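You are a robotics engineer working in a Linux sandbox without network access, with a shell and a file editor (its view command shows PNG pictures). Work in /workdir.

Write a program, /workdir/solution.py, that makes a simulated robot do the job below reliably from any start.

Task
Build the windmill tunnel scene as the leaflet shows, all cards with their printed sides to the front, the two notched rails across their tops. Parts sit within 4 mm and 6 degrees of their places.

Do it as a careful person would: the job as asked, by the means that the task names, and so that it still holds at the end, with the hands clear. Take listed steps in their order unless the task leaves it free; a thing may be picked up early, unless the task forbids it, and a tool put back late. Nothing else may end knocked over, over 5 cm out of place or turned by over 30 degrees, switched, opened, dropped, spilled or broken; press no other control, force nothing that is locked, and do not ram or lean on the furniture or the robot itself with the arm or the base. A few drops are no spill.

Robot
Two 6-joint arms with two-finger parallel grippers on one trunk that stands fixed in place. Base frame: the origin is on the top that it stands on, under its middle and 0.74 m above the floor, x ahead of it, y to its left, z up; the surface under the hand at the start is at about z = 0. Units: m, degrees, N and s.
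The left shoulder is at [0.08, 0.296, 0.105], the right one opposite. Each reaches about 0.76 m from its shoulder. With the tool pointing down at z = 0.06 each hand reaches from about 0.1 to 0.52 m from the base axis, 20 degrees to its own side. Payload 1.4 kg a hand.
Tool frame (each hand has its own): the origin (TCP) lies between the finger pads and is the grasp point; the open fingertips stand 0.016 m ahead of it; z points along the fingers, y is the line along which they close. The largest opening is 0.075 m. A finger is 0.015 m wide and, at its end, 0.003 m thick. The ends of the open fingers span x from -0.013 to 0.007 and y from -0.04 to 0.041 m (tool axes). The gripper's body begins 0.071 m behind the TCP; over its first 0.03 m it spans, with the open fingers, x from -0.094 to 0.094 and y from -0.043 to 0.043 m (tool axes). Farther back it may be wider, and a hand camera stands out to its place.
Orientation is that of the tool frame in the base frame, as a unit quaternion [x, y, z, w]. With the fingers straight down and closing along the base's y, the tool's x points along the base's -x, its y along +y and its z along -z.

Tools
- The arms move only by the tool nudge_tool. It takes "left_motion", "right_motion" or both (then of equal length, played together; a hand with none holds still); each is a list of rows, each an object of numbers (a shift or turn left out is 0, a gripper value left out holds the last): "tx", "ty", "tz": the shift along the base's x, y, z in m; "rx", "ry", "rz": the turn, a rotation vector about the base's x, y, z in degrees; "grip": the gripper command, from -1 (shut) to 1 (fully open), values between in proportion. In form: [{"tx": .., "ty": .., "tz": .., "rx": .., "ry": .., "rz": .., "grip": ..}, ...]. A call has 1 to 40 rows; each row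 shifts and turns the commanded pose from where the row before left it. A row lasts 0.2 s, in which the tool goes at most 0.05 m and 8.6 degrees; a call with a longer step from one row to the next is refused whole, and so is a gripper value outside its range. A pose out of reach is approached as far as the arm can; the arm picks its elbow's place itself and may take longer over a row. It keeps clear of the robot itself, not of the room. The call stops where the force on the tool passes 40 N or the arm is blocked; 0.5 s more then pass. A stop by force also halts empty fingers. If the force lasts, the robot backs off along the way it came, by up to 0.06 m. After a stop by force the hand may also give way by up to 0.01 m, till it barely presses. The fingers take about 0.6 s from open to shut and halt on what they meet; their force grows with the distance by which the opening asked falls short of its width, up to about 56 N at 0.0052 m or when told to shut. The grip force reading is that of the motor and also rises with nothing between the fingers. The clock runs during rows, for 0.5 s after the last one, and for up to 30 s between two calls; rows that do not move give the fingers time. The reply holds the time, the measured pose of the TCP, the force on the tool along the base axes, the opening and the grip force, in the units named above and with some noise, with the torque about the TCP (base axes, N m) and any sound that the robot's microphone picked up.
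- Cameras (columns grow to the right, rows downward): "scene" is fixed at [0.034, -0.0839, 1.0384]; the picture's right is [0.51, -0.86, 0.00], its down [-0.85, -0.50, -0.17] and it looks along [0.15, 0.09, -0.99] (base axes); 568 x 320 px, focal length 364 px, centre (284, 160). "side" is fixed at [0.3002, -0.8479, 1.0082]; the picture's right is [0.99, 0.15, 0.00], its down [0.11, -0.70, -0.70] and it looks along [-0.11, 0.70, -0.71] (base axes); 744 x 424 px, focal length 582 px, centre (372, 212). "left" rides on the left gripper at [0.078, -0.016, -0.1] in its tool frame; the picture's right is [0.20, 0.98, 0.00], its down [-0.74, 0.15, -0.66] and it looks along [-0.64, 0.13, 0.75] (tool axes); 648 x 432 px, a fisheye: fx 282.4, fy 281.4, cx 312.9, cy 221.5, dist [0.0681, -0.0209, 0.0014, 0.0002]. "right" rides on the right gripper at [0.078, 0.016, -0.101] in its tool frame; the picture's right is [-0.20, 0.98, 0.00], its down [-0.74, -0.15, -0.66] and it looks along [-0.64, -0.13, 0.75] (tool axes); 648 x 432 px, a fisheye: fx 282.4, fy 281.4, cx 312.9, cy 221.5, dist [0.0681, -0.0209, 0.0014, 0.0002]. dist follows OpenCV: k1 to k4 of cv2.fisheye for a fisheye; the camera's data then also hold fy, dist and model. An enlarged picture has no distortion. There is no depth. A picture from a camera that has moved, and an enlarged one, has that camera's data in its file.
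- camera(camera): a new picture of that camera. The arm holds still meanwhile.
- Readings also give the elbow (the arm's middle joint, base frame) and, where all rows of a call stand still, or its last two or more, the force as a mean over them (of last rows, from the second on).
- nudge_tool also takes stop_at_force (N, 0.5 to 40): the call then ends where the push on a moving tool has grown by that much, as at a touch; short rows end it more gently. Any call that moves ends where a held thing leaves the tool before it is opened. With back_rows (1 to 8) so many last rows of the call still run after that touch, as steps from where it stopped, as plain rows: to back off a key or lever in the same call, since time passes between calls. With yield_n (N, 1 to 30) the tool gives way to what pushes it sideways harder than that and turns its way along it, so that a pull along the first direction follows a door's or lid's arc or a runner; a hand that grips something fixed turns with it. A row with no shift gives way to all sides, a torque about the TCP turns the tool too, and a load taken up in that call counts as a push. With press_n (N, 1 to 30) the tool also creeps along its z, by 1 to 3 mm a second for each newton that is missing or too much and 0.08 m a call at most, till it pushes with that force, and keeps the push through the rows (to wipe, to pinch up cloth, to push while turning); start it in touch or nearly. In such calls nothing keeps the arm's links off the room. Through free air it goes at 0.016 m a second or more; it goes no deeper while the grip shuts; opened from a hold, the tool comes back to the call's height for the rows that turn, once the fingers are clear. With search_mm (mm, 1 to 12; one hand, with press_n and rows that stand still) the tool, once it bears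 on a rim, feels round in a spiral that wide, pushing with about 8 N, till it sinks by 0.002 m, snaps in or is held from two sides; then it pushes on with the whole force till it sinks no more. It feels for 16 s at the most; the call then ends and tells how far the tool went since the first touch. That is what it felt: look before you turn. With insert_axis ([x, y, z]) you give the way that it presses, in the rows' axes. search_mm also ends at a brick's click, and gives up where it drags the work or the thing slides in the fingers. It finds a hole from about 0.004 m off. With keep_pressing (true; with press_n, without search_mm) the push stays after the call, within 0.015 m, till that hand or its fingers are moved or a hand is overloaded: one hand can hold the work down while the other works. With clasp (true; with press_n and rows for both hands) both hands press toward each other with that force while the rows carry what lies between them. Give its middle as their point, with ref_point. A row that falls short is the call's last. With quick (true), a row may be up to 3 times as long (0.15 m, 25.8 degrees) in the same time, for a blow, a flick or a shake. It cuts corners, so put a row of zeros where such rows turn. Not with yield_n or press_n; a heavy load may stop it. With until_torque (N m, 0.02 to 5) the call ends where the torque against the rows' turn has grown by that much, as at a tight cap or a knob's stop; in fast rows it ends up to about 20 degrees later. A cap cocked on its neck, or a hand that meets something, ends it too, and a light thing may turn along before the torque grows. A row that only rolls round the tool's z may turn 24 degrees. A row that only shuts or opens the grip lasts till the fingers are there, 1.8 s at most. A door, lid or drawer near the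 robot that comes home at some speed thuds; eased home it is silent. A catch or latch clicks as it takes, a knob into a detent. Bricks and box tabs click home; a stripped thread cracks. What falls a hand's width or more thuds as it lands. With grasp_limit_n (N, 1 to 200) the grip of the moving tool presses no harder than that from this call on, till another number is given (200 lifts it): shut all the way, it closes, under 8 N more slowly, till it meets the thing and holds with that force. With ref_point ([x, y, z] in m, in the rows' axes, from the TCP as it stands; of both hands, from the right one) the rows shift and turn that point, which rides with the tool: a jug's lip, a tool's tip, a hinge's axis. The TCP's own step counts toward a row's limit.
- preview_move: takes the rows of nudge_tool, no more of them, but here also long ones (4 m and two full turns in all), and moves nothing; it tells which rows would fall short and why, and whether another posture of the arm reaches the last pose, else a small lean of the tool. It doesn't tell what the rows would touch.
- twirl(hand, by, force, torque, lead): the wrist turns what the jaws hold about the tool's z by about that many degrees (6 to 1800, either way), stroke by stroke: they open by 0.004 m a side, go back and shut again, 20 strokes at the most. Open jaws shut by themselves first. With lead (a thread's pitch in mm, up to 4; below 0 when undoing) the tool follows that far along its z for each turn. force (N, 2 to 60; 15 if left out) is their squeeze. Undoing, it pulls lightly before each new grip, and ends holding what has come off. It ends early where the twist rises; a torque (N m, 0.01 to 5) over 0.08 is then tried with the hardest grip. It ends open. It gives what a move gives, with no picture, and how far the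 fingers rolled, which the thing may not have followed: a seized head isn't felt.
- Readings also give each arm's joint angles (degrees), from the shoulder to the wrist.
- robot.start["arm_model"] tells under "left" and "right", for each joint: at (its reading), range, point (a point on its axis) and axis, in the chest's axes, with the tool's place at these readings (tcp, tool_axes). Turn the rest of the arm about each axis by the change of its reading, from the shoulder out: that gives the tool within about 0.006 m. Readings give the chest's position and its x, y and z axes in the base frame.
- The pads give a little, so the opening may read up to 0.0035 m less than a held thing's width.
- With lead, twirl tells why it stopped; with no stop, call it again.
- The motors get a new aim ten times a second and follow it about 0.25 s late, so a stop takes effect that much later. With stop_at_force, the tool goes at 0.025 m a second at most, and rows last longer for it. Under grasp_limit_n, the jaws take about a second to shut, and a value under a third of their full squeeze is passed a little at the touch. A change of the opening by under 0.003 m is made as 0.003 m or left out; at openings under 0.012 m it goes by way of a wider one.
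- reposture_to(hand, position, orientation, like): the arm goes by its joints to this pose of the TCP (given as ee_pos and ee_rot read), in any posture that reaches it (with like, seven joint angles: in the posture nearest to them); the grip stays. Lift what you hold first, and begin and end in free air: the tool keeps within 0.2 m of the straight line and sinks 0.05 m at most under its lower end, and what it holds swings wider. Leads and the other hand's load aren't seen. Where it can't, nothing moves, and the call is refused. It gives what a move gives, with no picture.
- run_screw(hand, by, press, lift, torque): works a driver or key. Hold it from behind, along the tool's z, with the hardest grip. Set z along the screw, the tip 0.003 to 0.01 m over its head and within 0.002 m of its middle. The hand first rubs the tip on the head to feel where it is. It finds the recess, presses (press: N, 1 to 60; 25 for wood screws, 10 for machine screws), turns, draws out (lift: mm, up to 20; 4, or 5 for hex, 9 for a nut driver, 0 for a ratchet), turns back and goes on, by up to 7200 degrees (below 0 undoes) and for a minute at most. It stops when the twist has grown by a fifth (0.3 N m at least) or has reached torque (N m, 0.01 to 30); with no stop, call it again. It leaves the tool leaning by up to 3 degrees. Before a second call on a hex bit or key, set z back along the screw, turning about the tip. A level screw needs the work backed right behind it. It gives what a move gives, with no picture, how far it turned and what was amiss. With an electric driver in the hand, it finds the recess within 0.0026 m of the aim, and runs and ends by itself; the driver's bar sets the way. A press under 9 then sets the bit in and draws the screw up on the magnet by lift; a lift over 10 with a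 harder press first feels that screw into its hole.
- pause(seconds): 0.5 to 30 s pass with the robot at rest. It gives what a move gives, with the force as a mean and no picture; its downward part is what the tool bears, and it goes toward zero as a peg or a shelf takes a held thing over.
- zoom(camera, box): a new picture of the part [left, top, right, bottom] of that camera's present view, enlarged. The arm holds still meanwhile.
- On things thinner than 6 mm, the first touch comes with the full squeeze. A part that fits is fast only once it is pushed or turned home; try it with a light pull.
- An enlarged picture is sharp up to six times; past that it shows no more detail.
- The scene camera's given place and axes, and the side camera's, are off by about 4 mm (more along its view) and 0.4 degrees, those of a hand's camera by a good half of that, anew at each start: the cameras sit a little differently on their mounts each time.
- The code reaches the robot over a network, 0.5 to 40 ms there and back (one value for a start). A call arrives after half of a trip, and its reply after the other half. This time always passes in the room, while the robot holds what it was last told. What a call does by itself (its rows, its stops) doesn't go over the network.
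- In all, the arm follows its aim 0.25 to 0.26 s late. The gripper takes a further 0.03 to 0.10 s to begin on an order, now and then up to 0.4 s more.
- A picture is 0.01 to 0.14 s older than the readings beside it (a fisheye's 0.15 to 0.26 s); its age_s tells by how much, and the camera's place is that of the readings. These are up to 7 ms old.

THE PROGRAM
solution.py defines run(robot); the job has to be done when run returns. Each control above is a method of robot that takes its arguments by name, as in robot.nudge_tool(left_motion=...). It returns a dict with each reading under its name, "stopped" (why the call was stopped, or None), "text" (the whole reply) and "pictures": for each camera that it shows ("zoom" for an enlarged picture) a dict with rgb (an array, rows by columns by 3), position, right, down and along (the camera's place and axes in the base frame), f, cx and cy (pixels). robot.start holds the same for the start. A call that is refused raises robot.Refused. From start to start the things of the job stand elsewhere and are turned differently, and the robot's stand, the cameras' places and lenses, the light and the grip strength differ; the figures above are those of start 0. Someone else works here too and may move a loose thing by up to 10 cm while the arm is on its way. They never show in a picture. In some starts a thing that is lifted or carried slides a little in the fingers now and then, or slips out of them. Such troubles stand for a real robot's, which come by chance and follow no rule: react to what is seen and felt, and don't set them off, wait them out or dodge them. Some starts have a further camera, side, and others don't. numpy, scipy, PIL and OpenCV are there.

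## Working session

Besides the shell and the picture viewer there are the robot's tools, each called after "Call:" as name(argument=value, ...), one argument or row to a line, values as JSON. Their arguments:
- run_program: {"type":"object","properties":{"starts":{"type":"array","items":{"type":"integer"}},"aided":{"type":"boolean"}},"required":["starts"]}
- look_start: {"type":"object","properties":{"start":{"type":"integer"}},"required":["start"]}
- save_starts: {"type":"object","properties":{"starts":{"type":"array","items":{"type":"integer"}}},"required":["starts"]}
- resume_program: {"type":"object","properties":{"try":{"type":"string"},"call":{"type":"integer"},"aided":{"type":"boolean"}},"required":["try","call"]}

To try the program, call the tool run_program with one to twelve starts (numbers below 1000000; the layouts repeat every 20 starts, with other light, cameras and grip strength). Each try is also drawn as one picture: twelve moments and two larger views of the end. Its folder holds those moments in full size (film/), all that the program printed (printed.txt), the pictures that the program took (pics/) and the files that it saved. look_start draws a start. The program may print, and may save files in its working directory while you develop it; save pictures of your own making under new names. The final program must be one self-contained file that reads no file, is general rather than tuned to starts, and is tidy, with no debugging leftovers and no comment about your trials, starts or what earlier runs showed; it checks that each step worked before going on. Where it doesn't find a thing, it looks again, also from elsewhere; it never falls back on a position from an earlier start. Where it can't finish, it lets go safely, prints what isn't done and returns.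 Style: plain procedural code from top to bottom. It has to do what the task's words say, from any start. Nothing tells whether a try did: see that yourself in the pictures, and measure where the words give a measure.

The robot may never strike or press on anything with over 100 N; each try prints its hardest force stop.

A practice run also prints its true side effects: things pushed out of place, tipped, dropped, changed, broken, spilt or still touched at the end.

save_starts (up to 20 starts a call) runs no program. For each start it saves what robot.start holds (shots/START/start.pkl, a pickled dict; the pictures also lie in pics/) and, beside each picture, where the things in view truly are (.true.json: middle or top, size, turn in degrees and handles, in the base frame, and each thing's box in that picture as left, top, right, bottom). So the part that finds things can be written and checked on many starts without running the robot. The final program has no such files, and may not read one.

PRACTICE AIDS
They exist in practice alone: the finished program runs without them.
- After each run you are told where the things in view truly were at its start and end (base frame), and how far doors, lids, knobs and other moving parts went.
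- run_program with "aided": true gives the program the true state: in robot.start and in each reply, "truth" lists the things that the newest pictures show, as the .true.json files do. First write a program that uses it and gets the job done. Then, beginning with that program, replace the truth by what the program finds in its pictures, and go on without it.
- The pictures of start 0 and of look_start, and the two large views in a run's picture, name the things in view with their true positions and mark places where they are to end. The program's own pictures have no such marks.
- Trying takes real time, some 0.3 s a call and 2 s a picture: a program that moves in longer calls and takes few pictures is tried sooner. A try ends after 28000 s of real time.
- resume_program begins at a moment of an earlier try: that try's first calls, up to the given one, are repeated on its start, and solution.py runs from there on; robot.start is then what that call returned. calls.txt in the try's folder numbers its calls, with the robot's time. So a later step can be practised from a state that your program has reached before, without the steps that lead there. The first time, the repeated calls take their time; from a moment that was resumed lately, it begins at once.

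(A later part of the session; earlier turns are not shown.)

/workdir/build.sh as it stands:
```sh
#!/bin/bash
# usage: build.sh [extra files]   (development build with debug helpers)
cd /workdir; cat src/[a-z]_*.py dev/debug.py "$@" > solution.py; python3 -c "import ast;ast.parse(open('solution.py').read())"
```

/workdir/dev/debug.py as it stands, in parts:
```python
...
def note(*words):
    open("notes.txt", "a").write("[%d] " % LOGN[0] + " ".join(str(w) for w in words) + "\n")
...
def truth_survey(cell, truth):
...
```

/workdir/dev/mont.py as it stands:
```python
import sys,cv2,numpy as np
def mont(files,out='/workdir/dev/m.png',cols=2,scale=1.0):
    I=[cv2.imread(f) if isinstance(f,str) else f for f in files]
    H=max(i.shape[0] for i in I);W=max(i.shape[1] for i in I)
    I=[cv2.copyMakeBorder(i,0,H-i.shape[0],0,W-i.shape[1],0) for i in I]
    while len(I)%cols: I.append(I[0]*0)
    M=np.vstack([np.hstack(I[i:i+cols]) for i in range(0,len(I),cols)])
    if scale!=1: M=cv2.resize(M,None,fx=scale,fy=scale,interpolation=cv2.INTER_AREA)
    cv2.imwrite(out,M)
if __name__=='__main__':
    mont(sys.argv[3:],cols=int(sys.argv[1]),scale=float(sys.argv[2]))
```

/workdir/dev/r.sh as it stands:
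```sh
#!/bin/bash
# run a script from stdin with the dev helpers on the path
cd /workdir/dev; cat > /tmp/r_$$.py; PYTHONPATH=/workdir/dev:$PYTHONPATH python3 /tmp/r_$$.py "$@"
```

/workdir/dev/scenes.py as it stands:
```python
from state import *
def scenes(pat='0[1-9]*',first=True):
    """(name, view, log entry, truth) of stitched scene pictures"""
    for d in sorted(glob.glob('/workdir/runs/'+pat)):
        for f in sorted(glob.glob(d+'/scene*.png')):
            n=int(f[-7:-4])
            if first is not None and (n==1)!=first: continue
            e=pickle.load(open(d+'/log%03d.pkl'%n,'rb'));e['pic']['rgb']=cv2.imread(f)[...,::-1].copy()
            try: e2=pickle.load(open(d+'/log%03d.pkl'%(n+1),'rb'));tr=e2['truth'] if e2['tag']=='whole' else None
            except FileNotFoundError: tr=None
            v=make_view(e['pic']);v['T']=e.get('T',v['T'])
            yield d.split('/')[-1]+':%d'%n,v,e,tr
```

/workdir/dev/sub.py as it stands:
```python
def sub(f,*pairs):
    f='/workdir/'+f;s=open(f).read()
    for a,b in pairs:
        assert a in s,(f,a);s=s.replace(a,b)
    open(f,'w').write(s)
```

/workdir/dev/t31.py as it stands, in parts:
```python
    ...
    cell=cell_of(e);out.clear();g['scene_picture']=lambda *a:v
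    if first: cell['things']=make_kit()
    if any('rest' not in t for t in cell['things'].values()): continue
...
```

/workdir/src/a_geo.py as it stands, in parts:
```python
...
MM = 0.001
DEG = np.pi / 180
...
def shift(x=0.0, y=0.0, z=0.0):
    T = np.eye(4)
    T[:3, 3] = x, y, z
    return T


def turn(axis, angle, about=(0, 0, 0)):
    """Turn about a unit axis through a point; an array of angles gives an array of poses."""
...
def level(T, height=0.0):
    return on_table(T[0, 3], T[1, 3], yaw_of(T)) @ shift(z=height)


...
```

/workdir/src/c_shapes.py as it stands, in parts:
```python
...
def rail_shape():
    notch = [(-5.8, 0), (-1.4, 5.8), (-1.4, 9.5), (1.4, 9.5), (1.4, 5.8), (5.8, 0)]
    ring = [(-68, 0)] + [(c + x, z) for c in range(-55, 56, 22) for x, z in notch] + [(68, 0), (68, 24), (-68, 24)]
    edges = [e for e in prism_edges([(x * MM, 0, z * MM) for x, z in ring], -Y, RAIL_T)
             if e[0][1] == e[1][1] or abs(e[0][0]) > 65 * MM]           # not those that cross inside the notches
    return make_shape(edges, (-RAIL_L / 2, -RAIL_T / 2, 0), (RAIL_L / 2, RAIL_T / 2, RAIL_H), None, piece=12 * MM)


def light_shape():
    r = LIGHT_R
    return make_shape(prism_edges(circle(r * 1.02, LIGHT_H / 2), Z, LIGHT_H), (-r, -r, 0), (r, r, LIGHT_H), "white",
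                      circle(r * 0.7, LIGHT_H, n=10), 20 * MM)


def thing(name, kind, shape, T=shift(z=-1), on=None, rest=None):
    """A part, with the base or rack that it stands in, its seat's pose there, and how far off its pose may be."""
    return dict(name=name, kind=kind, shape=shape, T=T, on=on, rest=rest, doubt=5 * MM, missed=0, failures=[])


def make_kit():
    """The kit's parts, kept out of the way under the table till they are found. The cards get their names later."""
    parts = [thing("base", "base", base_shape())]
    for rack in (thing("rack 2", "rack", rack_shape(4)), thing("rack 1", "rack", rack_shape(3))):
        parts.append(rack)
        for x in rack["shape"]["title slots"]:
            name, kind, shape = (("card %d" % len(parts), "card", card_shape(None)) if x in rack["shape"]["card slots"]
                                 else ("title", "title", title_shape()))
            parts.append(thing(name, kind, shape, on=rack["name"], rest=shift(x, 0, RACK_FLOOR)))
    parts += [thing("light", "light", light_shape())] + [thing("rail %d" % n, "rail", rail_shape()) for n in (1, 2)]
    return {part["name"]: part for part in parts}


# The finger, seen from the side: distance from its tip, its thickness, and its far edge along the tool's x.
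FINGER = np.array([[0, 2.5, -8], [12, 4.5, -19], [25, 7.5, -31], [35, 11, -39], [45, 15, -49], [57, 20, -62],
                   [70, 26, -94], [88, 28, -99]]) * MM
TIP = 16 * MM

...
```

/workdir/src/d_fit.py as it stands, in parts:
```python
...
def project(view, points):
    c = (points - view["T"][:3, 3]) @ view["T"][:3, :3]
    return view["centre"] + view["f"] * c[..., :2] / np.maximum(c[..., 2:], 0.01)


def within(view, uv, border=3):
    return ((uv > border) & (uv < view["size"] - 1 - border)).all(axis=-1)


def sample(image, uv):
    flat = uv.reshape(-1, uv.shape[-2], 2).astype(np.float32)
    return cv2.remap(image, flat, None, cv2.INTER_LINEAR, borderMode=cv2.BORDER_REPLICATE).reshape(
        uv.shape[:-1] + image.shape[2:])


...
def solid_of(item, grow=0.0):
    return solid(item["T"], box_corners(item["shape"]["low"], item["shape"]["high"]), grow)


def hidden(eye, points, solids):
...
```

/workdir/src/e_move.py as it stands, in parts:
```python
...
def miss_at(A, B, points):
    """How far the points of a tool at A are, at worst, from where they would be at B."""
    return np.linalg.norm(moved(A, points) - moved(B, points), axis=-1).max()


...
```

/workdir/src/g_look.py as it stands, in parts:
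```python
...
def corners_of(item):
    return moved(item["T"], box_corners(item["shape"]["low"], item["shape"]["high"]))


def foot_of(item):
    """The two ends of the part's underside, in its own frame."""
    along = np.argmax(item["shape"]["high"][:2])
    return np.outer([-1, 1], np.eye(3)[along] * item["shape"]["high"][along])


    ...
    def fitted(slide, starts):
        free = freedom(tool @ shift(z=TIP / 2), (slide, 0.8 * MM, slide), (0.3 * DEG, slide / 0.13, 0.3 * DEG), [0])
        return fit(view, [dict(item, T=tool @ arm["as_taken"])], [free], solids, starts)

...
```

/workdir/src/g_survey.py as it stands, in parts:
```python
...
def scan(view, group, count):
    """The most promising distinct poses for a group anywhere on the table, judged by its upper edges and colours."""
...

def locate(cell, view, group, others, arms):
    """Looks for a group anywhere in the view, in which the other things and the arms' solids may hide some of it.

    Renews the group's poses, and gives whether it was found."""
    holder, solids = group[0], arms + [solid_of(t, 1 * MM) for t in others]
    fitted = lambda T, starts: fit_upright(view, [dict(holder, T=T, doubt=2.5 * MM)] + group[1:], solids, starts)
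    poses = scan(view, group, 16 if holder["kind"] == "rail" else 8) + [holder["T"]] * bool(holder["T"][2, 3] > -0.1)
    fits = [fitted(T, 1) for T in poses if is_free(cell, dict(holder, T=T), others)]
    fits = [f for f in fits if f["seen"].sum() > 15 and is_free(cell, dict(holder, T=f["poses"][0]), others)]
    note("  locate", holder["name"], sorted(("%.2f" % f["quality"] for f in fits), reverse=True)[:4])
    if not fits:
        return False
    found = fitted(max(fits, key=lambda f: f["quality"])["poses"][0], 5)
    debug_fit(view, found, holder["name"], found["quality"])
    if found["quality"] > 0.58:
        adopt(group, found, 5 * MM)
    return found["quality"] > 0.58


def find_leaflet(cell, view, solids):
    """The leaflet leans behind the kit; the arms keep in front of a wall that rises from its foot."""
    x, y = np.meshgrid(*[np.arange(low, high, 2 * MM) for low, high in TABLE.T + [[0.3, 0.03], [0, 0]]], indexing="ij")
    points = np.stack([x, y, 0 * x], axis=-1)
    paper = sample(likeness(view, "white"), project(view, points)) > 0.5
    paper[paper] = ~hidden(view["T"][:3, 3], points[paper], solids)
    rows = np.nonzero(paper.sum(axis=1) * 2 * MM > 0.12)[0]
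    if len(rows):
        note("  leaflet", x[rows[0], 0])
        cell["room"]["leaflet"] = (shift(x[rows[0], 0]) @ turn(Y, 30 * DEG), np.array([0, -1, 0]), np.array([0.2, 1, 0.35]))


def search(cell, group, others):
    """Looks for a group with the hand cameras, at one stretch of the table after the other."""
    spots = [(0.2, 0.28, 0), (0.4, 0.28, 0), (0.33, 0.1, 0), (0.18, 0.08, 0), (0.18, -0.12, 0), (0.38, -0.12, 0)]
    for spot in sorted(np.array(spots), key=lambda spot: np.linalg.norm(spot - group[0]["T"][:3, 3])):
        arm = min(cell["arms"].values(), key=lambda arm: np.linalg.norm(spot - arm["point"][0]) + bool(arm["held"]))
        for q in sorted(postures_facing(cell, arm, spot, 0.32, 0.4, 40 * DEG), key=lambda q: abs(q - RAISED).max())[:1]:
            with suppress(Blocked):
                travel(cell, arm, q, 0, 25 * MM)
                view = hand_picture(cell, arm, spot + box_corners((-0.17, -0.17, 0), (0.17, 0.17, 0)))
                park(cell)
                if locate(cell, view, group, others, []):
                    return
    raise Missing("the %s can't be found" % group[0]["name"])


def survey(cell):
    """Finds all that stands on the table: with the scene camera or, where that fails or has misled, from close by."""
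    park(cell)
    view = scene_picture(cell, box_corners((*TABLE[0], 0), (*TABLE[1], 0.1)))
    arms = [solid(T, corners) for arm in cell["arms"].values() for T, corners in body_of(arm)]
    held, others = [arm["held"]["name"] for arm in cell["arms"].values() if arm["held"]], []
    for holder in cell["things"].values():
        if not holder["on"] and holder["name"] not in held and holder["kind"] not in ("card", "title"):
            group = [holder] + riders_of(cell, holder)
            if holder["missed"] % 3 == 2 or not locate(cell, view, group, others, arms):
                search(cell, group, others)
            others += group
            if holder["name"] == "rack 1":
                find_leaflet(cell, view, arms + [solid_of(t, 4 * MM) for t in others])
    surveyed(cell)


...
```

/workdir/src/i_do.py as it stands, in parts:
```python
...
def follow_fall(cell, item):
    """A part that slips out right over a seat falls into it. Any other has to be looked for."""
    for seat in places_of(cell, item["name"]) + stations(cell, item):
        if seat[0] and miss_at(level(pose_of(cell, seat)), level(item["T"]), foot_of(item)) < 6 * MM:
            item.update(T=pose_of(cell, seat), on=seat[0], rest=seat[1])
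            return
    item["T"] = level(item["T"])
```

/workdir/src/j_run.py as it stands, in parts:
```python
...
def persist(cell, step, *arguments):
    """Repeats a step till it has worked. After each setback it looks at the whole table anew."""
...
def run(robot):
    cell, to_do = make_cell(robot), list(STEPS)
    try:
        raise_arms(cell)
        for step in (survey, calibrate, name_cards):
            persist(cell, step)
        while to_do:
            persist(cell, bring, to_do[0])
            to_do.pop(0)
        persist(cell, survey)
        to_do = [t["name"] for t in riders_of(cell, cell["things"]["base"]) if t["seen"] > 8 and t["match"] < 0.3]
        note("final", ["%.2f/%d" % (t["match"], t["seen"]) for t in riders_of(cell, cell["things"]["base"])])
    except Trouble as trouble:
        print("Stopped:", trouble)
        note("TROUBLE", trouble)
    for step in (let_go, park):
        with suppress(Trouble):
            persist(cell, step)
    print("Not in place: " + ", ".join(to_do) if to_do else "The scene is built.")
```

```bash
cd /workdir && dev/r.sh <<'E'
from scenes import *
for name,v,e,tr in scenes('01[678]*',True):
    c=dict(room={});truth_survey(c,tr)
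    sol=[solid_of(t,8*MM) for t in c['things'].values()]
    x,y=np.meshgrid(np.arange(.3,.6,.002),np.arange(-.1,.3,.002),indexing='ij');P=np.stack([x,y,0*x],-1)
    uv=project(v,P);tone=sample(v['tone'],uv);ok=within(v,uv)&~hidden(v['T'][:3,3],P.reshape(-1,3),sol).reshape(x.shape)
    tab=np.median(tone[:50][ok[:50]],axis=0);d=tone-tab
    pap=ok&(d[...,0]<.15)&(d[...,2]<-.08)&(d[...,1]<-.01)
    cnt=pap.sum(1)*2;r=np.nonzero(cnt>100)[0]
    print(name[9:],'%.2f'%tab[0],'foot',x[r[0],0].round(3) if len(r) else None,'max before',cnt[:r[0]-4].max() if len(r) else cnt.max(),'after',cnt[r[0]:r[0]+8] if len(r) else '', '%.2f %.2f %.2f'%tuple(np.median(d[r[0]+3:r[0]+8][pap[r[0]+3:r[0]+8]],axis=0)) if len(r) else '', 'kit %.3f'%max(corners_of(t)[:,0].max() for t in c['things'].values()))
E
```

```text
21:1 4.94 foot 0.488 max before 0 after [188 302 302 300 294 274 222 194] 0.06 -0.08 -0.16 kit 0.456
22:1 4.88 foot 0.52 max before 0 after [108 178 270 390 298 280 252 194] 0.08 -0.08 -0.15 kit 0.492
24:1 4.93 foot 0.478 max before 22 after [118 124 130 114  96 106 100 122] 0.01 -0.07 -0.15 kit 0.451
25:1 4.92 foot 0.464 max before 0 after [106 198 288 182 186 108  56  38] 0.06 -0.07 -0.14 kit 0.431
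26:1 4.90 foot 0.48 max before 58 after [118 126 108  98  94 100  68  78] 0.09 -0.07 -0.15 kit 0.405
27:1 4.85 foot 0.472 max before 0 after [116 222 242 202 178 162 100  40] 0.08 -0.08 -0.16 kit 0.448
28:1 4.92 foot 0.52 max before 0 after [368 376 376 340 236 114  78  62] 0.05 -0.08 -0.16 kit 0.494
29:1 5.01 foot 0.52 max before 0 after [108 210 324 358 334 310 284 244] 0.02 -0.08 -0.15 kit 0.484
30:1 4.90 foot 0.542 max before 0 after [180 292 342 344 352 348 298 232] -0.01 -0.07 -0.15 kit 0.502
31:1 5.03 foot 0.484 max before 0 after [158 250 344 350 350 336 318 294] 0.02 -0.08 -0.16 kit 0.452
33:1 5.00 foot 0.542 max before 0 after [348 348 350 350 344 308 276 246] -0.04 -0.07 -0.14 kit 0.515
37:1 4.86 foot 0.538 max before 0 after [124 256 290 318 346 298 278 260] -0.06 -0.07 -0.15 kit 0.519
20:1 4.86 foot 0.488 max before 0 after [266 396 398 398 396 378 298 264] -0.01 -0.08 -0.15 kit 0.463
29:1 5.01 foot 0.52 max before 0 after [108 208 326 358 334 310 284 244] 0.02 -0.08 -0.15 kit 0.484
31:1 5.03 foot 0.484 max before 0 after [156 250 344 350 350 336 314 294] 0.02 -0.08 -0.16 kit 0.452
32:1 4.89 foot 0.5 max before 0 after [128 196 266 334 356 344 318 292] 0.05 -0.08 -0.15 kit 0.452
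33:1 5.00 foot 0.542 max before 0 after [348 348 350 350 344 308 276 246] -0.04 -0.07 -0.14 kit 0.515
34:1 4.96 foot 0.53 max before 0 after [394 396 396 388 308 270 214 180] 0.05 -0.08 -0.16 kit 0.515
35:1 5.17 foot 0.504 max before 0 after [132 170 210 238 242 278 306 292] -0.06 -0.07 -0.15 kit 0.476
36:1 5.07 foot 0.544 max before 0 after [362 364 366 366 364 360 312 280] -0.02 -0.07 -0.14 kit 0.511
38:1 5.16 foot 0.508 max before 0 after [386 390 390 384 318 282 242 202] 0.10 -0.07 -0.14 kit 0.447
39:1 4.77 foot 0.482 max before 0 after [136  16   0  74  22  30  34  36] 0.03 -0.08 -0.16 kit 0.454
```

```bash
cd /workdir && dev/r.sh <<'E'
from sub import sub
s=open('/workdir/src/g_survey.py').read()
a=s.index('def find_leaflet');b=s.index('def search')
s=s[:a]+'''def find_leaflet(cell, view, things, solids):
    """The leaflet, greyer than the table, leans behind the kit. The arms keep in front of a wall on its foot."""
    x, y = np.meshgrid(np.arange(0.3, 0.6, 2 * MM), np.arange(-0.1, 0.3, 2 * MM), indexing="ij")
    points = np.stack([x, y, 0 * x], axis=-1)
    uv, solids = project(view, points), solids + [solid_of(t, 8 * MM) for t in things]
    tone, shown = sample(view["tone"], uv), within(view, uv) & ~hidden(view["T"][:3, 3], points.reshape(-1, 3), solids).reshape(x.shape)
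    paper = shown & (tone - np.median(tone[:50][shown[:50]], axis=0) < (0.15, -0.01, -0.08)).all(axis=-1)
    rows, far = x[paper.sum(axis=1) * 2 * MM > 0.1, 0], max(corners_of(t)[:, 0].max() for t in things)
    foot = max(far, rows[0] if len(rows) else far + 0.02)
    note("  leaflet", foot, far)
    cell["room"]["leaflet"] = (shift(foot) @ turn(Y, 30 * DEG), np.array([0, -1, 0]), np.array([0.2, 1, 0.35]))


'''+s[b:]
open('/workdir/src/g_survey.py','w').write(s)
sub('src/g_survey.py',
('''    poses = scan(view, group, 16 if holder["kind"] == "rail" else 8) + [holder["T"]] * bool(holder["T"][2, 3] > -0.1)
''','''    poses = [holder["T"]] * is_known(holder) + scan(view, group, 16 if holder["kind"] == "rail" else 8)
'''),
('''    found = fitted(max(fits, key=lambda f: f["quality"])["poses"][0], 5)
''','''    unmoved = lambda f: miss_at(f["poses"][0], holder["T"], foot_of(holder)) < 10 * MM
    found = fitted(max(fits, key=lambda f: f["quality"] + 0.05 * unmoved(f))["poses"][0], 5)
'''),
('''def locate(cell''','''def is_known(item):
    return bool(item["T"][2, 3] > -0.1)


def locate(cell'''),
('''            if holder["missed"] % 3 == 2 or not locate(cell, view, group, others, arms):
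                search(cell, group, others)
            others += group
            if holder["name"] == "rack 1":
                find_leaflet(cell, view, arms + [solid_of(t, 4 * MM) for t in others])
''','''            found = holder["missed"] % 3 != 2 and locate(cell, view, group, others, arms)
            if not found and (holder["missed"] or not is_known(holder)):
                search(cell, group, others)
            others += group
    find_leaflet(cell, view, others, arms)
'''))
sub('src/c_shapes.py',
('''    """The kit's parts, kept out of the way under the table till they are found. The cards get their names later."""''',
 '''    """The base and the full racks, kept under the table till they are found. The cards get their names later."""'''),
('''    parts += [thing("light", "light", light_shape())] + [thing("rail %d" % n, "rail", rail_shape()) for n in (1, 2)]
    return {part["name"]: part for part in parts}
''','''    return {part["name"]: part for part in parts}


def loose_parts():
    parts = [thing("light", "light", light_shape())] + [thing("rail %d" % n, "rail", rail_shape()) for n in (1, 2)]
    return {part["name"]: part for part in parts}
'''))
sub('src/g_tune.py',('''    survey(cell)
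''',''))
sub('src/j_run.py',('''        for step in (survey, calibrate, name_cards):
            persist(cell, step)
''','''        persist(cell, survey)
        persist(cell, calibrate)
        cell["things"].update(loose_parts())
        persist(cell, survey)
        persist(cell, name_cards)
'''))
sub('src/i_do.py',('''    item["T"] = level(item["T"])
''','''    item.update(T=level(item["T"]), missed=1)
'''))
sub('dev/t31.py',("if first: cell['things']=make_kit()","if first: cell['things']={**make_kit(),**loose_parts()}"))
E
./build.sh && python3 dev/t31.py '018*'
```

```text
20:1 be 0.94 0,-0 | r2 0.70 1,0 | r1 0.78 4,-0 | lt 0.82 1,0 | r1 0.85 1,-0 | r2 0.75 1,-0 [] leaf ['0.484'] 6s
29:1 be 0.91 0,-0 | r2 0.88 3,1 | r1 0.80 3,0 | lt 0.90 2,0 | r1 0.93 2,1 | r2 0.87 1,1 [] leaf ['0.520'] 5s
31:1 be 0.92 0,-0 | r2 0.76 1,-0 | r1 0.82 3,-0 | lt 0.84 1,0 | r1 0.90 1,0 | r2 0.77 1,-0 [] leaf ['0.478'] 5s
32:1 be 0.91 0,0 | r2 0.88 1,-0 | r1 0.83 3,-0 | lt 0.74 1,0 | r1 0.88 1,0 | r2 0.67 1,-1 [] leaf ['0.491'] 5s
33:1 be 0.94 0,0 | r2 0.83 3,-1 | r1 0.77 6,-1 | lt 0.80 2,0 | r1 0.84 3,-0 | r2 0.82 2,-1 [] leaf ['0.536'] 5s
34:1 be 0.91 0,0 | r2 0.76 1,0 | r1 0.85 5,-0 | lt 0.80 1,0 | r1 0.95 2,-0 | r2 0.78 1,0 [] leaf ['0.535'] 5s
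35:1 be 0.93 0,-0 | r2 0.82 1,-0 | r1 0.81 5,-0 | lt 0.89 1,0 | r1 0.90 2,-0 | r2 0.81 2,-0 [] leaf ['0.506'] 5s
36:1 be 0.95 0,-0 | r2 0.88 1,-0 | r1 0.81 6,-1 | lt 0.73 3,0 | r1 0.85 1,-0 | r2 0.84 1,-0 [] leaf ['0.537'] 5s
38:1 be 0.91 0,0 | r2 0.83 3,0 | r1 0.67 2,1 | lt 0.93 2,0 | r1 0.93 2,0 | r2 0.76 1,0 [] leaf ['0.512'] 5s
39:1 be 0.91 0,-0 | r2 0.89 1,0 | r1 0.80 3,0 | lt 0.71 2,0 | r1 0.87 1,1 | r2 0.83 2,0 [] leaf ['0.483'] 5s
```

```bash
cd /workdir && cat > dev/sum.py <<'E'
import sys,glob,re
for d in sorted(glob.glob('/workdir/runs/%s_*'%sys.argv[1])):
    t=open(d+'/notes.txt').read().split('\n');print('--',d.split('/')[-1],'looks',sum(' look ' in l for l in t),'presses',sum('  left ' in l for l in t),'takes',sum('took' in l for l in t))
    cur=''
    for l in t:
        if '==' in l:cur=l.split()[2]
        nums=[float(x) for x in re.findall(r'-?\d+\.\d*',l.split(']',1)[-1])]
        if (re.search('SETBACK|TROUBLE|MOVED|FALLEN|slid|cut short|ALIAS|align|strained|final|SEARCH',l) or 'watched' in l and max(map(abs,nums))>2.6 or '  left ' in l and nums[0]>2.5 or ' over ' in l and max(nums[2],nums[5])>2.5 or ' set ' in l and nums[0]<.55 or 'misfit' in l and nums[0]>5
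            or 'quality' in l and nums[0]<.6 or 'sight' in l and nums[0]<.78):print('  ',cur,l[:170])
E
```

```text
(no output)
```

Call:
run_program(
  starts=[40,44,47,53],
  aided=true,
)

```text
start 40: the program ran to its end; ended at 643 s after 546 calls; force stops 0; side effects: none; picture: runs/020_start40/film.png
truly, at the start (base frame, m): slotted base middle [0.353, 0.106, 0.012], turned -89.0 degrees; cream arch card middle [0.392, 0.311, 0.063], turned -67.0 degrees; pink tulip card middle [0.32, -0.136, 0.063], turned -56.0 degrees; yellow fence card middle [0.325, 0.284, 0.063], turned -67.0 degrees; green tree card middle [0.35, -0.116, 0.063], turned -56.0 degrees; red windmill card middle [0.291, -0.157, 0.063], turned -56.0 degrees; blue sky card middle [0.358, 0.298, 0.063], turned -67.0 degrees; white title card middle [0.26, -0.178, 0.023], turned -56.0 degrees; battery tea light middle [0.077, 0.074, 0.018], turned -74.0 degrees; notched top rail middle [0.161, 0.311, 0.012], turned 22.0 degrees; notched top rail middle [0.222, 0.279, 0.012], turned 1.0 degrees; card rack middle [0.36, 0.298, 0.01], turned -67.0 degrees; spacing stick middle [0.31, -0.29, 0.007], turned 0.0 degrees; spacing stick middle [0.31, -0.345, 0.007], turned 0.0 degrees; letter t block middle [0.39, -0.417, 0.012], turned -90.0 degrees; letter d block middle [0.315, -0.417, 0.012], turned -90.0 degrees
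truly, at the end (base frame, m): slotted base middle [0.353, 0.106, 0.012], turned -89.0 degrees; cream arch card middle [0.391, 0.311, 0.063], turned -68.0 degrees; pink tulip card middle [0.309, 0.106, 0.066], turned -89.0 degrees; yellow fence card middle [0.331, 0.105, 0.066], turned -89.0 degrees; green tree card middle [0.355, 0.106, 0.066], turned -89.0 degrees; red windmill card middle [0.375, 0.106, 0.066], turned -89.0 degrees; blue sky card middle [0.399, 0.107, 0.066], turned -89.0 degrees; white title card middle [0.26, -0.178, 0.023], turned -56.0 degrees; battery tea light middle [0.434, 0.108, 0.033], turned -173.0 degrees; notched top rail middle [0.161, 0.311, 0.012], turned 22.0 degrees; notched top rail middle [0.222, 0.279, 0.012], turned 1.0 degrees; thumb nut middle [0.177, -0.48, 0.006], turned 90.0 degrees; red clamp bar middle [0.188, -0.63, 0.005], turned -90.0 degrees; letter e block middle [0.24, -0.485, 0.012], turned -90.0 degrees; brad tin middle [0.255, 0.655, 0.008], turned -80.0 degrees; letter n block middle [0.24, -0.417, 0.012], turned -90.0 degrees
Setback: the rack 2 isn't where it was
Setback: the rack 2 isn't where it was
Setback: the rack 2 isn't where it was
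Setback: the rack 2 isn't where it was
Setback: the rack 2 isn't where it was
Setback: the rack 2 isn't where it was
Setback: the rack 2 isn't where it was
Stopped: too many setbacks
Not in place: cream, rail 1, rail 2, title

start 44: the program ran to its end; ended at 782 s after 694 calls; force stops 0; side effects: none; picture: runs/020_start44/film.png
truly, at the start (base frame, m): slotted base middle [0.321, 0.136, 0.012], turned -83.0 degrees; cream arch card middle [0.434, 0.36, 0.063], turned -93.0 degrees; pink tulip card middle [0.361, -0.087, 0.063], turned -86.0 degrees; yellow fence card middle [0.363, 0.364, 0.063], turned -93.0 degrees; green tree card middle [0.397, -0.084, 0.063], turned -86.0 degrees; red windmill card middle [0.325, -0.09, 0.063], turned -86.0 degrees; blue sky card middle [0.399, 0.362, 0.063], turned -93.0 degrees; white title card middle [0.288, -0.092, 0.023], turned -86.0 degrees; battery tea light middle [0.133, 0.023, 0.018], turned 49.0 degrees; notched top rail middle [0.145, 0.288, 0.012], turned -17.0 degrees; notched top rail middle [0.24, 0.323, 0.012], turned 35.0 degrees; spacing stick middle [0.36, -0.295, 0.007], turned 0.0 degrees; spacing stick middle [0.36, -0.24, 0.007], turned 0.0 degrees; letter d block middle [0.365, -0.367, 0.012], turned -90.0 degrees; letter t block middle [0.44, -0.367, 0.012], turned -90.0 degrees; letter n block middle [0.29, -0.367, 0.012], turned -90.0 degrees
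truly, at the end (base frame, m): slotted base middle [0.321, 0.136, 0.012], turned -83.0 degrees; cream arch card middle [0.256, 0.128, 0.066], turned -83.0 degrees; pink tulip card middle [0.277, 0.13, 0.066], turned -83.0 degrees; yellow fence card middle [0.299, 0.133, 0.066], turned -83.0 degrees; green tree card middle [0.321, 0.136, 0.066], turned -83.0 degrees; red windmill card middle [0.343, 0.139, 0.066], turned -83.0 degrees; blue sky card middle [0.365, 0.141, 0.066], turned -83.0 degrees; white title card middle [0.227, 0.124, 0.026], turned -83.0 degrees; battery tea light middle [0.401, 0.146, 0.033], turned -143.0 degrees; notched top rail middle [0.316, 0.09, 0.121], turned 97.0 degrees; notched top rail middle [0.305, 0.179, 0.121], turned 97.0 degrees; red clamp bar middle [0.238, -0.58, 0.005], turned -90.0 degrees; thumb nut middle [0.227, -0.43, 0.006], turned 90.0 degrees; letter e block middle [0.29, -0.435, 0.012], turned -90.0 degrees; brad tin middle [0.305, 0.705, 0.008], turned -80.0 degrees; type chase middle [0.375, -0.58, 0.013], turned -90.0 degrees
Setback: the fingers don't get round the title
The scene is built.

start 47: the program ran to its end; ended at 1218 s after 1089 calls; force stops 0; side effects: none; picture: runs/020_start47/film.png
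truly, at the start (base frame, m): slotted base middle [0.331, 0.051, 0.012], turned 83.0 degrees; cream arch card middle [0.423, 0.245, 0.063], turned -94.0 degrees; pink tulip card middle [0.369, -0.177, 0.063], turned -112.0 degrees; yellow fence card middle [0.348, 0.25, 0.063], turned -94.0 degrees; green tree card middle [0.403, -0.19, 0.063], turned -112.0 degrees; red windmill card middle [0.336, -0.163, 0.063], turned -112.0 degrees; blue sky card middle [0.382, 0.247, 0.063], turned -94.0 degrees; white title card middle [0.301, -0.149, 0.023], turned -112.0 degrees; battery tea light middle [0.154, 0.115, 0.018], turned 16.0 degrees; notched top rail middle [0.195, 0.232, 0.012], turned -13.0 degrees; notched top rail middle [0.28, 0.223, 0.012], turned 16.0 degrees; card rack middle [0.384, 0.247, 0.01], turned -94.0 degrees; spacing stick middle [0.31, -0.34, 0.007], turned 0.0 degrees; spacing stick middle [0.31, -0.395, 0.007], turned 0.0 degrees; card rack middle [0.351, -0.169, 0.01], turned -112.0 degrees; letter t block middle [0.39, -0.467, 0.012], turned -90.0 degrees
truly, at the end (base frame, m): slotted base middle [0.331, 0.051, 0.012], turned 83.0 degrees; cream arch card middle [0.397, 0.043, 0.066], turned 83.0 degrees; pink tulip card middle [0.375, 0.045, 0.066], turned 83.0 degrees; yellow fence card middle [0.353, 0.048, 0.066], turned 83.0 degrees; green tree card middle [0.332, 0.051, 0.066], turned 83.0 degrees; red windmill card middle [0.31, 0.053, 0.066], turned 83.0 degrees; blue sky card middle [0.288, 0.056, 0.066], turned 83.0 degrees; white title card middle [0.425, 0.04, 0.026], turned 83.0 degrees; battery tea light middle [0.251, 0.061, 0.033], turned -131.0 degrees; notched top rail middle [0.337, 0.004, 0.121], turned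 83.0 degrees; notched top rail middle [0.348, 0.093, 0.121], turned 83.0 degrees; thumb nut middle [0.177, -0.53, 0.006], turned 90.0 degrees; letter e block middle [0.24, -0.535, 0.012], turned -90.0 degrees; brad tin middle [0.255, 0.605, 0.008], turned -80.0 degrees; letter n block middle [0.24, -0.467, 0.012], turned -90.0 degrees; red clamp bar middle [0.188, -0.68, 0.005], turned -90.0 degrees
truly, parts that move: teal mailer right inner wall turns from 90 (shut) to 0 (open) degrees: -0 at the start, -0 to -0 on the way, -0 at the end
The scene is built.

start 53: the program ran to its end; ended at 892 s after 812 calls; force stops 0; side effects: none; picture: runs/020_start53/film.png
truly, at the start (base frame, m): slotted base middle [0.375, 0.1, 0.012], turned -84.0 degrees; cream arch card middle [0.474, 0.314, 0.063], turned -89.0 degrees; pink tulip card middle [0.446, -0.128, 0.063], turned -108.0 degrees; yellow fence card middle [0.402, 0.313, 0.063], turned -89.0 degrees; green tree card middle [0.48, -0.14, 0.063], turned -108.0 degrees; red windmill card middle [0.412, -0.117, 0.063], turned -108.0 degrees; blue sky card middle [0.438, 0.313, 0.063], turned -89.0 degrees; white title card middle [0.376, -0.105, 0.023], turned -108.0 degrees; battery tea light middle [0.146, 0.068, 0.018], turned -102.0 degrees; notched top rail middle [0.187, 0.29, 0.012], turned -36.0 degrees; notched top rail middle [0.295, 0.295, 0.012], turned -5.0 degrees; spacing stick middle [0.36, -0.29, 0.007], turned 0.0 degrees; spacing stick middle [0.36, -0.345, 0.007], turned 0.0 degrees; letter d block middle [0.365, -0.417, 0.012], turned -90.0 degrees; letter t block middle [0.44, -0.417, 0.012], turned -90.0 degrees; card rack middle [0.439, 0.313, 0.01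], turned -89.0 degrees
truly, at the end (base frame, m): slotted base middle [0.375, 0.101, 0.012], turned -84.0 degrees; cream arch card middle [0.308, 0.093, 0.066], turned -84.0 degrees; pink tulip card middle [0.329, 0.095, 0.066], turned -84.0 degrees; yellow fence card middle [0.351, 0.098, 0.066], turned -84.0 degrees; green tree card middle [0.373, 0.1, 0.066], turned -84.0 degrees; red windmill card middle [0.395, 0.103, 0.066], turned -84.0 degrees; blue sky card middle [0.417, 0.105, 0.066], turned -84.0 degrees; white title card middle [0.281, 0.09, 0.026], turned -84.0 degrees; battery tea light middle [0.455, 0.109, 0.033], turned -136.0 degrees; notched top rail middle [0.355, 0.143, 0.121], turned -84.0 degrees; notched top rail middle [0.366, 0.054, 0.121], turned -84.0 degrees; thumb nut middle [0.227, -0.48, 0.006], turned 90.0 degrees; red clamp bar middle [0.238, -0.63, 0.005], turned -90.0 degrees; letter e block middle [0.29, -0.485, 0.012], turned -90.0 degrees; brad tin middle [0.305, 0.655, 0.008], turned -80.0 degrees; letter n block middle [0.29, -0.417, 0.012], turned -90.0 degrees
The scene is built.
```

```bash
cd /workdir && python3 dev/sum.py 020; grep -n "tints\|leaflet" runs/020_start40/notes.txt; tail -50 runs/020_start40/notes.txt | cut -c1-200
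```

```text
-- 020_start40 looks 13 presses 6 takes 6
   light [24]   left 3.7
   cream [58]   quality 0.50 rack 2
   cream [58]   ALIAS 1
   cream [58] SETBACK the rack 2 isn't where it was
   cream [61]   quality 0.47 rack 2
   cream [61] SETBACK the rack 2 isn't where it was
   cream [65]   quality 0.50 rack 2
   cream [65] SETBACK the rack 2 isn't where it was
   cream [68]   quality 0.48 rack 2
   cream [68] SETBACK the rack 2 isn't where it was
   cream [71]   quality 0.46 rack 2
   cream [71] SETBACK the rack 2 isn't where it was
   cream [75]   quality 0.51 rack 2
   cream [75]   ALIAS 1
   cream [75] SETBACK the rack 2 isn't where it was
   cream [78]   quality 0.47 rack 2
   cream [78] SETBACK the rack 2 isn't where it was
   cream [78] TROUBLE too many setbacks
-- 020_start44 looks 21 presses 10 takes 10
    [11]   sight 0.70
   title [77] strained
   title [77] SETBACK the fingers don't get round the title
   title [86] final ['0.77/14', '0.72/23', '0.81/21', '0.73/23', '0.74/23', '0.70/23', '0.77/26', '0.87/7', '0.74/32', '0.79/33']
-- 020_start47 looks 39 presses 19 takes 15
   red [36]   left 12.0
   green [52]   left 13.2
   green [55]   left 12.9
   green [58]   left 12.0
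   green [66]   watched [[-0.5, 1.8, -4.1], [-0.5, 1.8, -3.0]]
   yellow [72]   watched [[-0.8, 3.3, -5.2], [-0.2, 3.3, -3.9]]
   title [123]   over [[0.2, 0.5, 10.3], [0.5, 0.5, 10.1]] [-0.2 -6.9 -0.2]
   title [127] final ['0.00/0', '0.81/18', '0.77/16', '0.75/18', '0.81/16', '0.84/24', '0.88/16', '0.90/15', '0.75/34', '0.86/28']
-- 020_start53 looks 38 presses 15 takes 10
   light [23]   left 3.7
   light [25]   over [[-0.3, -0.4, 1.2], [-0.3, -0.5, 3.3]] [ 8.3 -3.2  0. ]
   red [35]   left 12.0
   red [37] strained
   red [39]   left 13.5
   red [43]   left 13.6
   green [55]   left 12.7
   pink [72]   left 12.8
   pink [74]   watched [[1.6, 1.2, 4.4], [2.0, 1.2, 5.6]]
   title [101]   quality 0.50 base
   title [101]   quality 0.48 base
   title [103]   over [[-0.2, 0.4, 10.9], [0.0, 0.4, 11.6]] [  0.6 -10.1  -0.2]
   title [107] final ['0.87/13', '0.80/25', '0.84/16', '0.86/25', '0.88/21', '0.81/25', '0.86/17', '0.91/11', '0.82/33', '0.85/33']
5:[2]   leaflet 0.48200000000000015 0.46656385943284523
26:[16]   leaflet 0.48400000000000015 0.46863431782494086
29:[18]   tints [ 0. 10.  0.  0.  1.  0.] [0. 9. 0. 0. 0. 0.]
30:[18]   tints [ 0.  1.  0.  0. 10.  0.] [0. 3. 0. 0. 9. 0.]
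31:[18]   tints [ 0.  0. 10.  0.  0.  0.] [ 0.  0. 10.  0.  0.  0.]
35:[20]   tints [0. 0. 1. 0. 0. 6.] [ 0.  0.  1.  1.  1. 10.]
36:[20]   tints [10.  0.  0.  0.  0.  0.] [10.  0.  0.  0.  0.  0.]
37:[20]   tints [0. 0. 1. 8. 0. 0.] [ 0.  0.  0. 10.  0.  0.]
145:[59]   leaflet 0.48400000000000015 0.46807505204610866
154:[63]   leaflet 0.48400000000000015 0.4693452309580711
163:[66]   leaflet 0.48400000000000015 0.46806598225682305
172:[69]   leaflet 0.48400000000000015 0.46796273721472387
181:[73]   leaflet 0.48400000000000015 0.4692092678565697
191:[76]   leaflet 0.48400000000000015 0.46805796750105894
[60] == cream left merit -2.1 0.0 base [-66.   0.] [ 0.  -0.2 -1. ] [ 0.  0. 98.]
[61]   quality 0.47 rack 2
[61] SETBACK the rack 2 isn't where it was
[62]   locate base ['0.82', '0.82', '0.82', '0.82']
[63]   locate rack 2 ['0.78', '0.40', '0.39', '0.39']
[63]   locate rack 1 ['0.63', '0.63', '0.59', '0.52']
[63]   locate rail 1 ['0.75', '0.73', '0.73', '0.66']
[63]   locate rail 2 ['0.75', '0.74', '0.66', '0.64']
[63]   leaflet 0.48400000000000015 0.4693452309580711
[64] == cream left merit -2.0 0.0 base [-66.   0.] [ 0.  -0.1 -1. ] [ 0.  0. 98.]
[65]   quality 0.50 rack 2
[65] SETBACK the rack 2 isn't where it was
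[66]   locate base ['0.82', '0.82', '0.82', '0.82']
[66]   locate rack 2 ['0.73', '0.71', '0.52', '0.36']
[66]   locate rack 1 ['0.63', '0.63', '0.59', '0.53']
[66]   locate rail 1 ['0.77', '0.73', '0.73', '0.66']
[66]   locate rail 2 ['0.77', '0.76', '0.66', '0.66']
[66]   leaflet 0.48400000000000015 0.46806598225682305
[67] == cream left merit -2.1 0.0 base [-66.   0.] [ 0.  -0.2 -1. ] [ 0.  0. 98.]
[68]   quality 0.48 rack 2
[68] SETBACK the rack 2 isn't where it was
[69]   locate base ['0.82', '0.82', '0.82', '0.82']
[69]   locate rack 2 ['0.71', '0.71', '0.51', '0.35']
[69]   locate rack 1 ['0.61', '0.61', '0.59', '0.57']
[69]   locate rail 1 ['0.75', '0.75', '0.73', '0.66']
[69]   locate rail 2 ['0.76', '0.73', '0.66', '0.65']
[69]   leaflet 0.48400000000000015 0.46796273721472387
[70] == cream left merit -2.1 0.0 base [-66.   0.] [ 0.  -0.2 -1. ] [ 0.  0. 98.]
[71]   quality 0.46 rack 2
[71] SETBACK the rack 2 isn't where it was
[72]   locate base ['0.82', '0.82', '0.82', '0.82']
[73]   locate rack 2 ['0.78', '0.46', '0.43', '0.41']
[73]   locate rack 1 ['0.61', '0.61', '0.59', '0.50']
[73]   locate rail 1 ['0.76', '0.75', '0.75', '0.65']
[73]   locate rail 2 ['0.76', '0.75', '0.65', '0.64']
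[73]   leaflet 0.48400000000000015 0.4692092678565697
[74] == cream left merit -2.0 0.0 base [-66.   0.] [ 0.  -0.1 -1. ] [ 0.  0. 98.]
[75]   quality 0.51 rack 2
[75]   ALIAS 1
[75] SETBACK the rack 2 isn't where it was
[76]   locate base ['0.82', '0.82', '0.82', '0.82']
[76]   locate rack 2 ['0.71', '0.71', '0.70', '0.50']
[76]   locate rack 1 ['0.62', '0.62', '0.59', '0.52']
[76]   locate rail 1 ['0.76', '0.75', '0.75', '0.66']
[76]   locate rail 2 ['0.76', '0.76', '0.66', '0.66']
[76]   leaflet 0.48400000000000015 0.46805796750105894
[77] == cream left merit -2.1 0.0 base [-66.   0.] [ 0.  -0.2 -1. ] [ 0.  0. 98.]
[78]   quality 0.47 rack 2
[78] SETBACK the rack 2 isn't where it was
[78] TROUBLE too many setbacks
```

```bash
cd /workdir && head -34 runs/020_start40/notes.txt | cut -c1-160; python3 dev/mont.py 3 0.7 runs/020_start40/fit001.jpg runs/020_start40/fit015.jpg runs/020_start40/fit018.jpg runs/020_start40/fit020.jpg runs/020_start40/fit058.jpg runs/020_start40/fit063.jpg
```

```text
[1]   locate base ['0.91', '0.91', '0.79', '0.64']
[1]   locate rack 2 ['0.76', '0.76', '0.74', '0.53']
[1]   locate rack 1 []
[2]   locate rack 1 ['0.73', '0.73', '0.60', '0.57']
[2]   leaflet 0.48200000000000015 0.46656385943284523
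[4]   sight 0.96
[5]   sight 0.93
[6]   sight 0.84
[7]   sight 0.91
[8]   sight 0.92
[9]   sight 0.89
[9] left 6 misfit 1.6 [-0.1  0.3  0.  -0.2 -0.8  0. ] [-2.3  1.2 -2.9] [ 0.7 -0.6]
[10]   sight 0.91
[11]   sight 0.90
[12]   sight 0.86
[13]   sight 0.90
[14]   sight 0.90
[15]   sight 0.91
[15] right 6 misfit 1.8 [ 0.2  0.3  0.3 -0.3  2.1 -2.9] [-0.3 -0.8 -0.6] [ 2.  -0.3]
[16]   locate base ['0.91', '0.91', '0.91', '0.79']
[16]   locate rack 2 ['0.76', '0.75', '0.75', '0.73']
[16]   locate rack 1 ['0.70']
[16]   locate light ['0.64']
[16]   locate rail 1 ['0.78', '0.76', '0.66', '0.66']
[16]   locate rail 2 ['0.76', '0.66', '0.66', '0.62']
[16]   leaflet 0.48400000000000015 0.46863431782494086
[17]   watch seen 0.80 facing 0.40 [ -6.9 -11.1 108.5  76.5  59.2  54.7]
[18]   quality 0.78 rack 1
[18]   tints [ 0. 10.  0.  0.  1.  0.] [0. 9. 0. 0. 0. 0.]
[18]   tints [ 0.  1.  0.  0. 10.  0.] [0. 3. 0. 0. 9. 0.]
[18]   tints [ 0.  0. 10.  0.  0.  0.] [ 0.  0. 10.  0.  0.  0.]
[19]   quality 0.79 rack 1
[19]   watch seen 0.80 facing 0.34 [ 25.8 -13.3  97.   80.4 110.1 -51.9]
[20]   quality 0.81 rack 2
```

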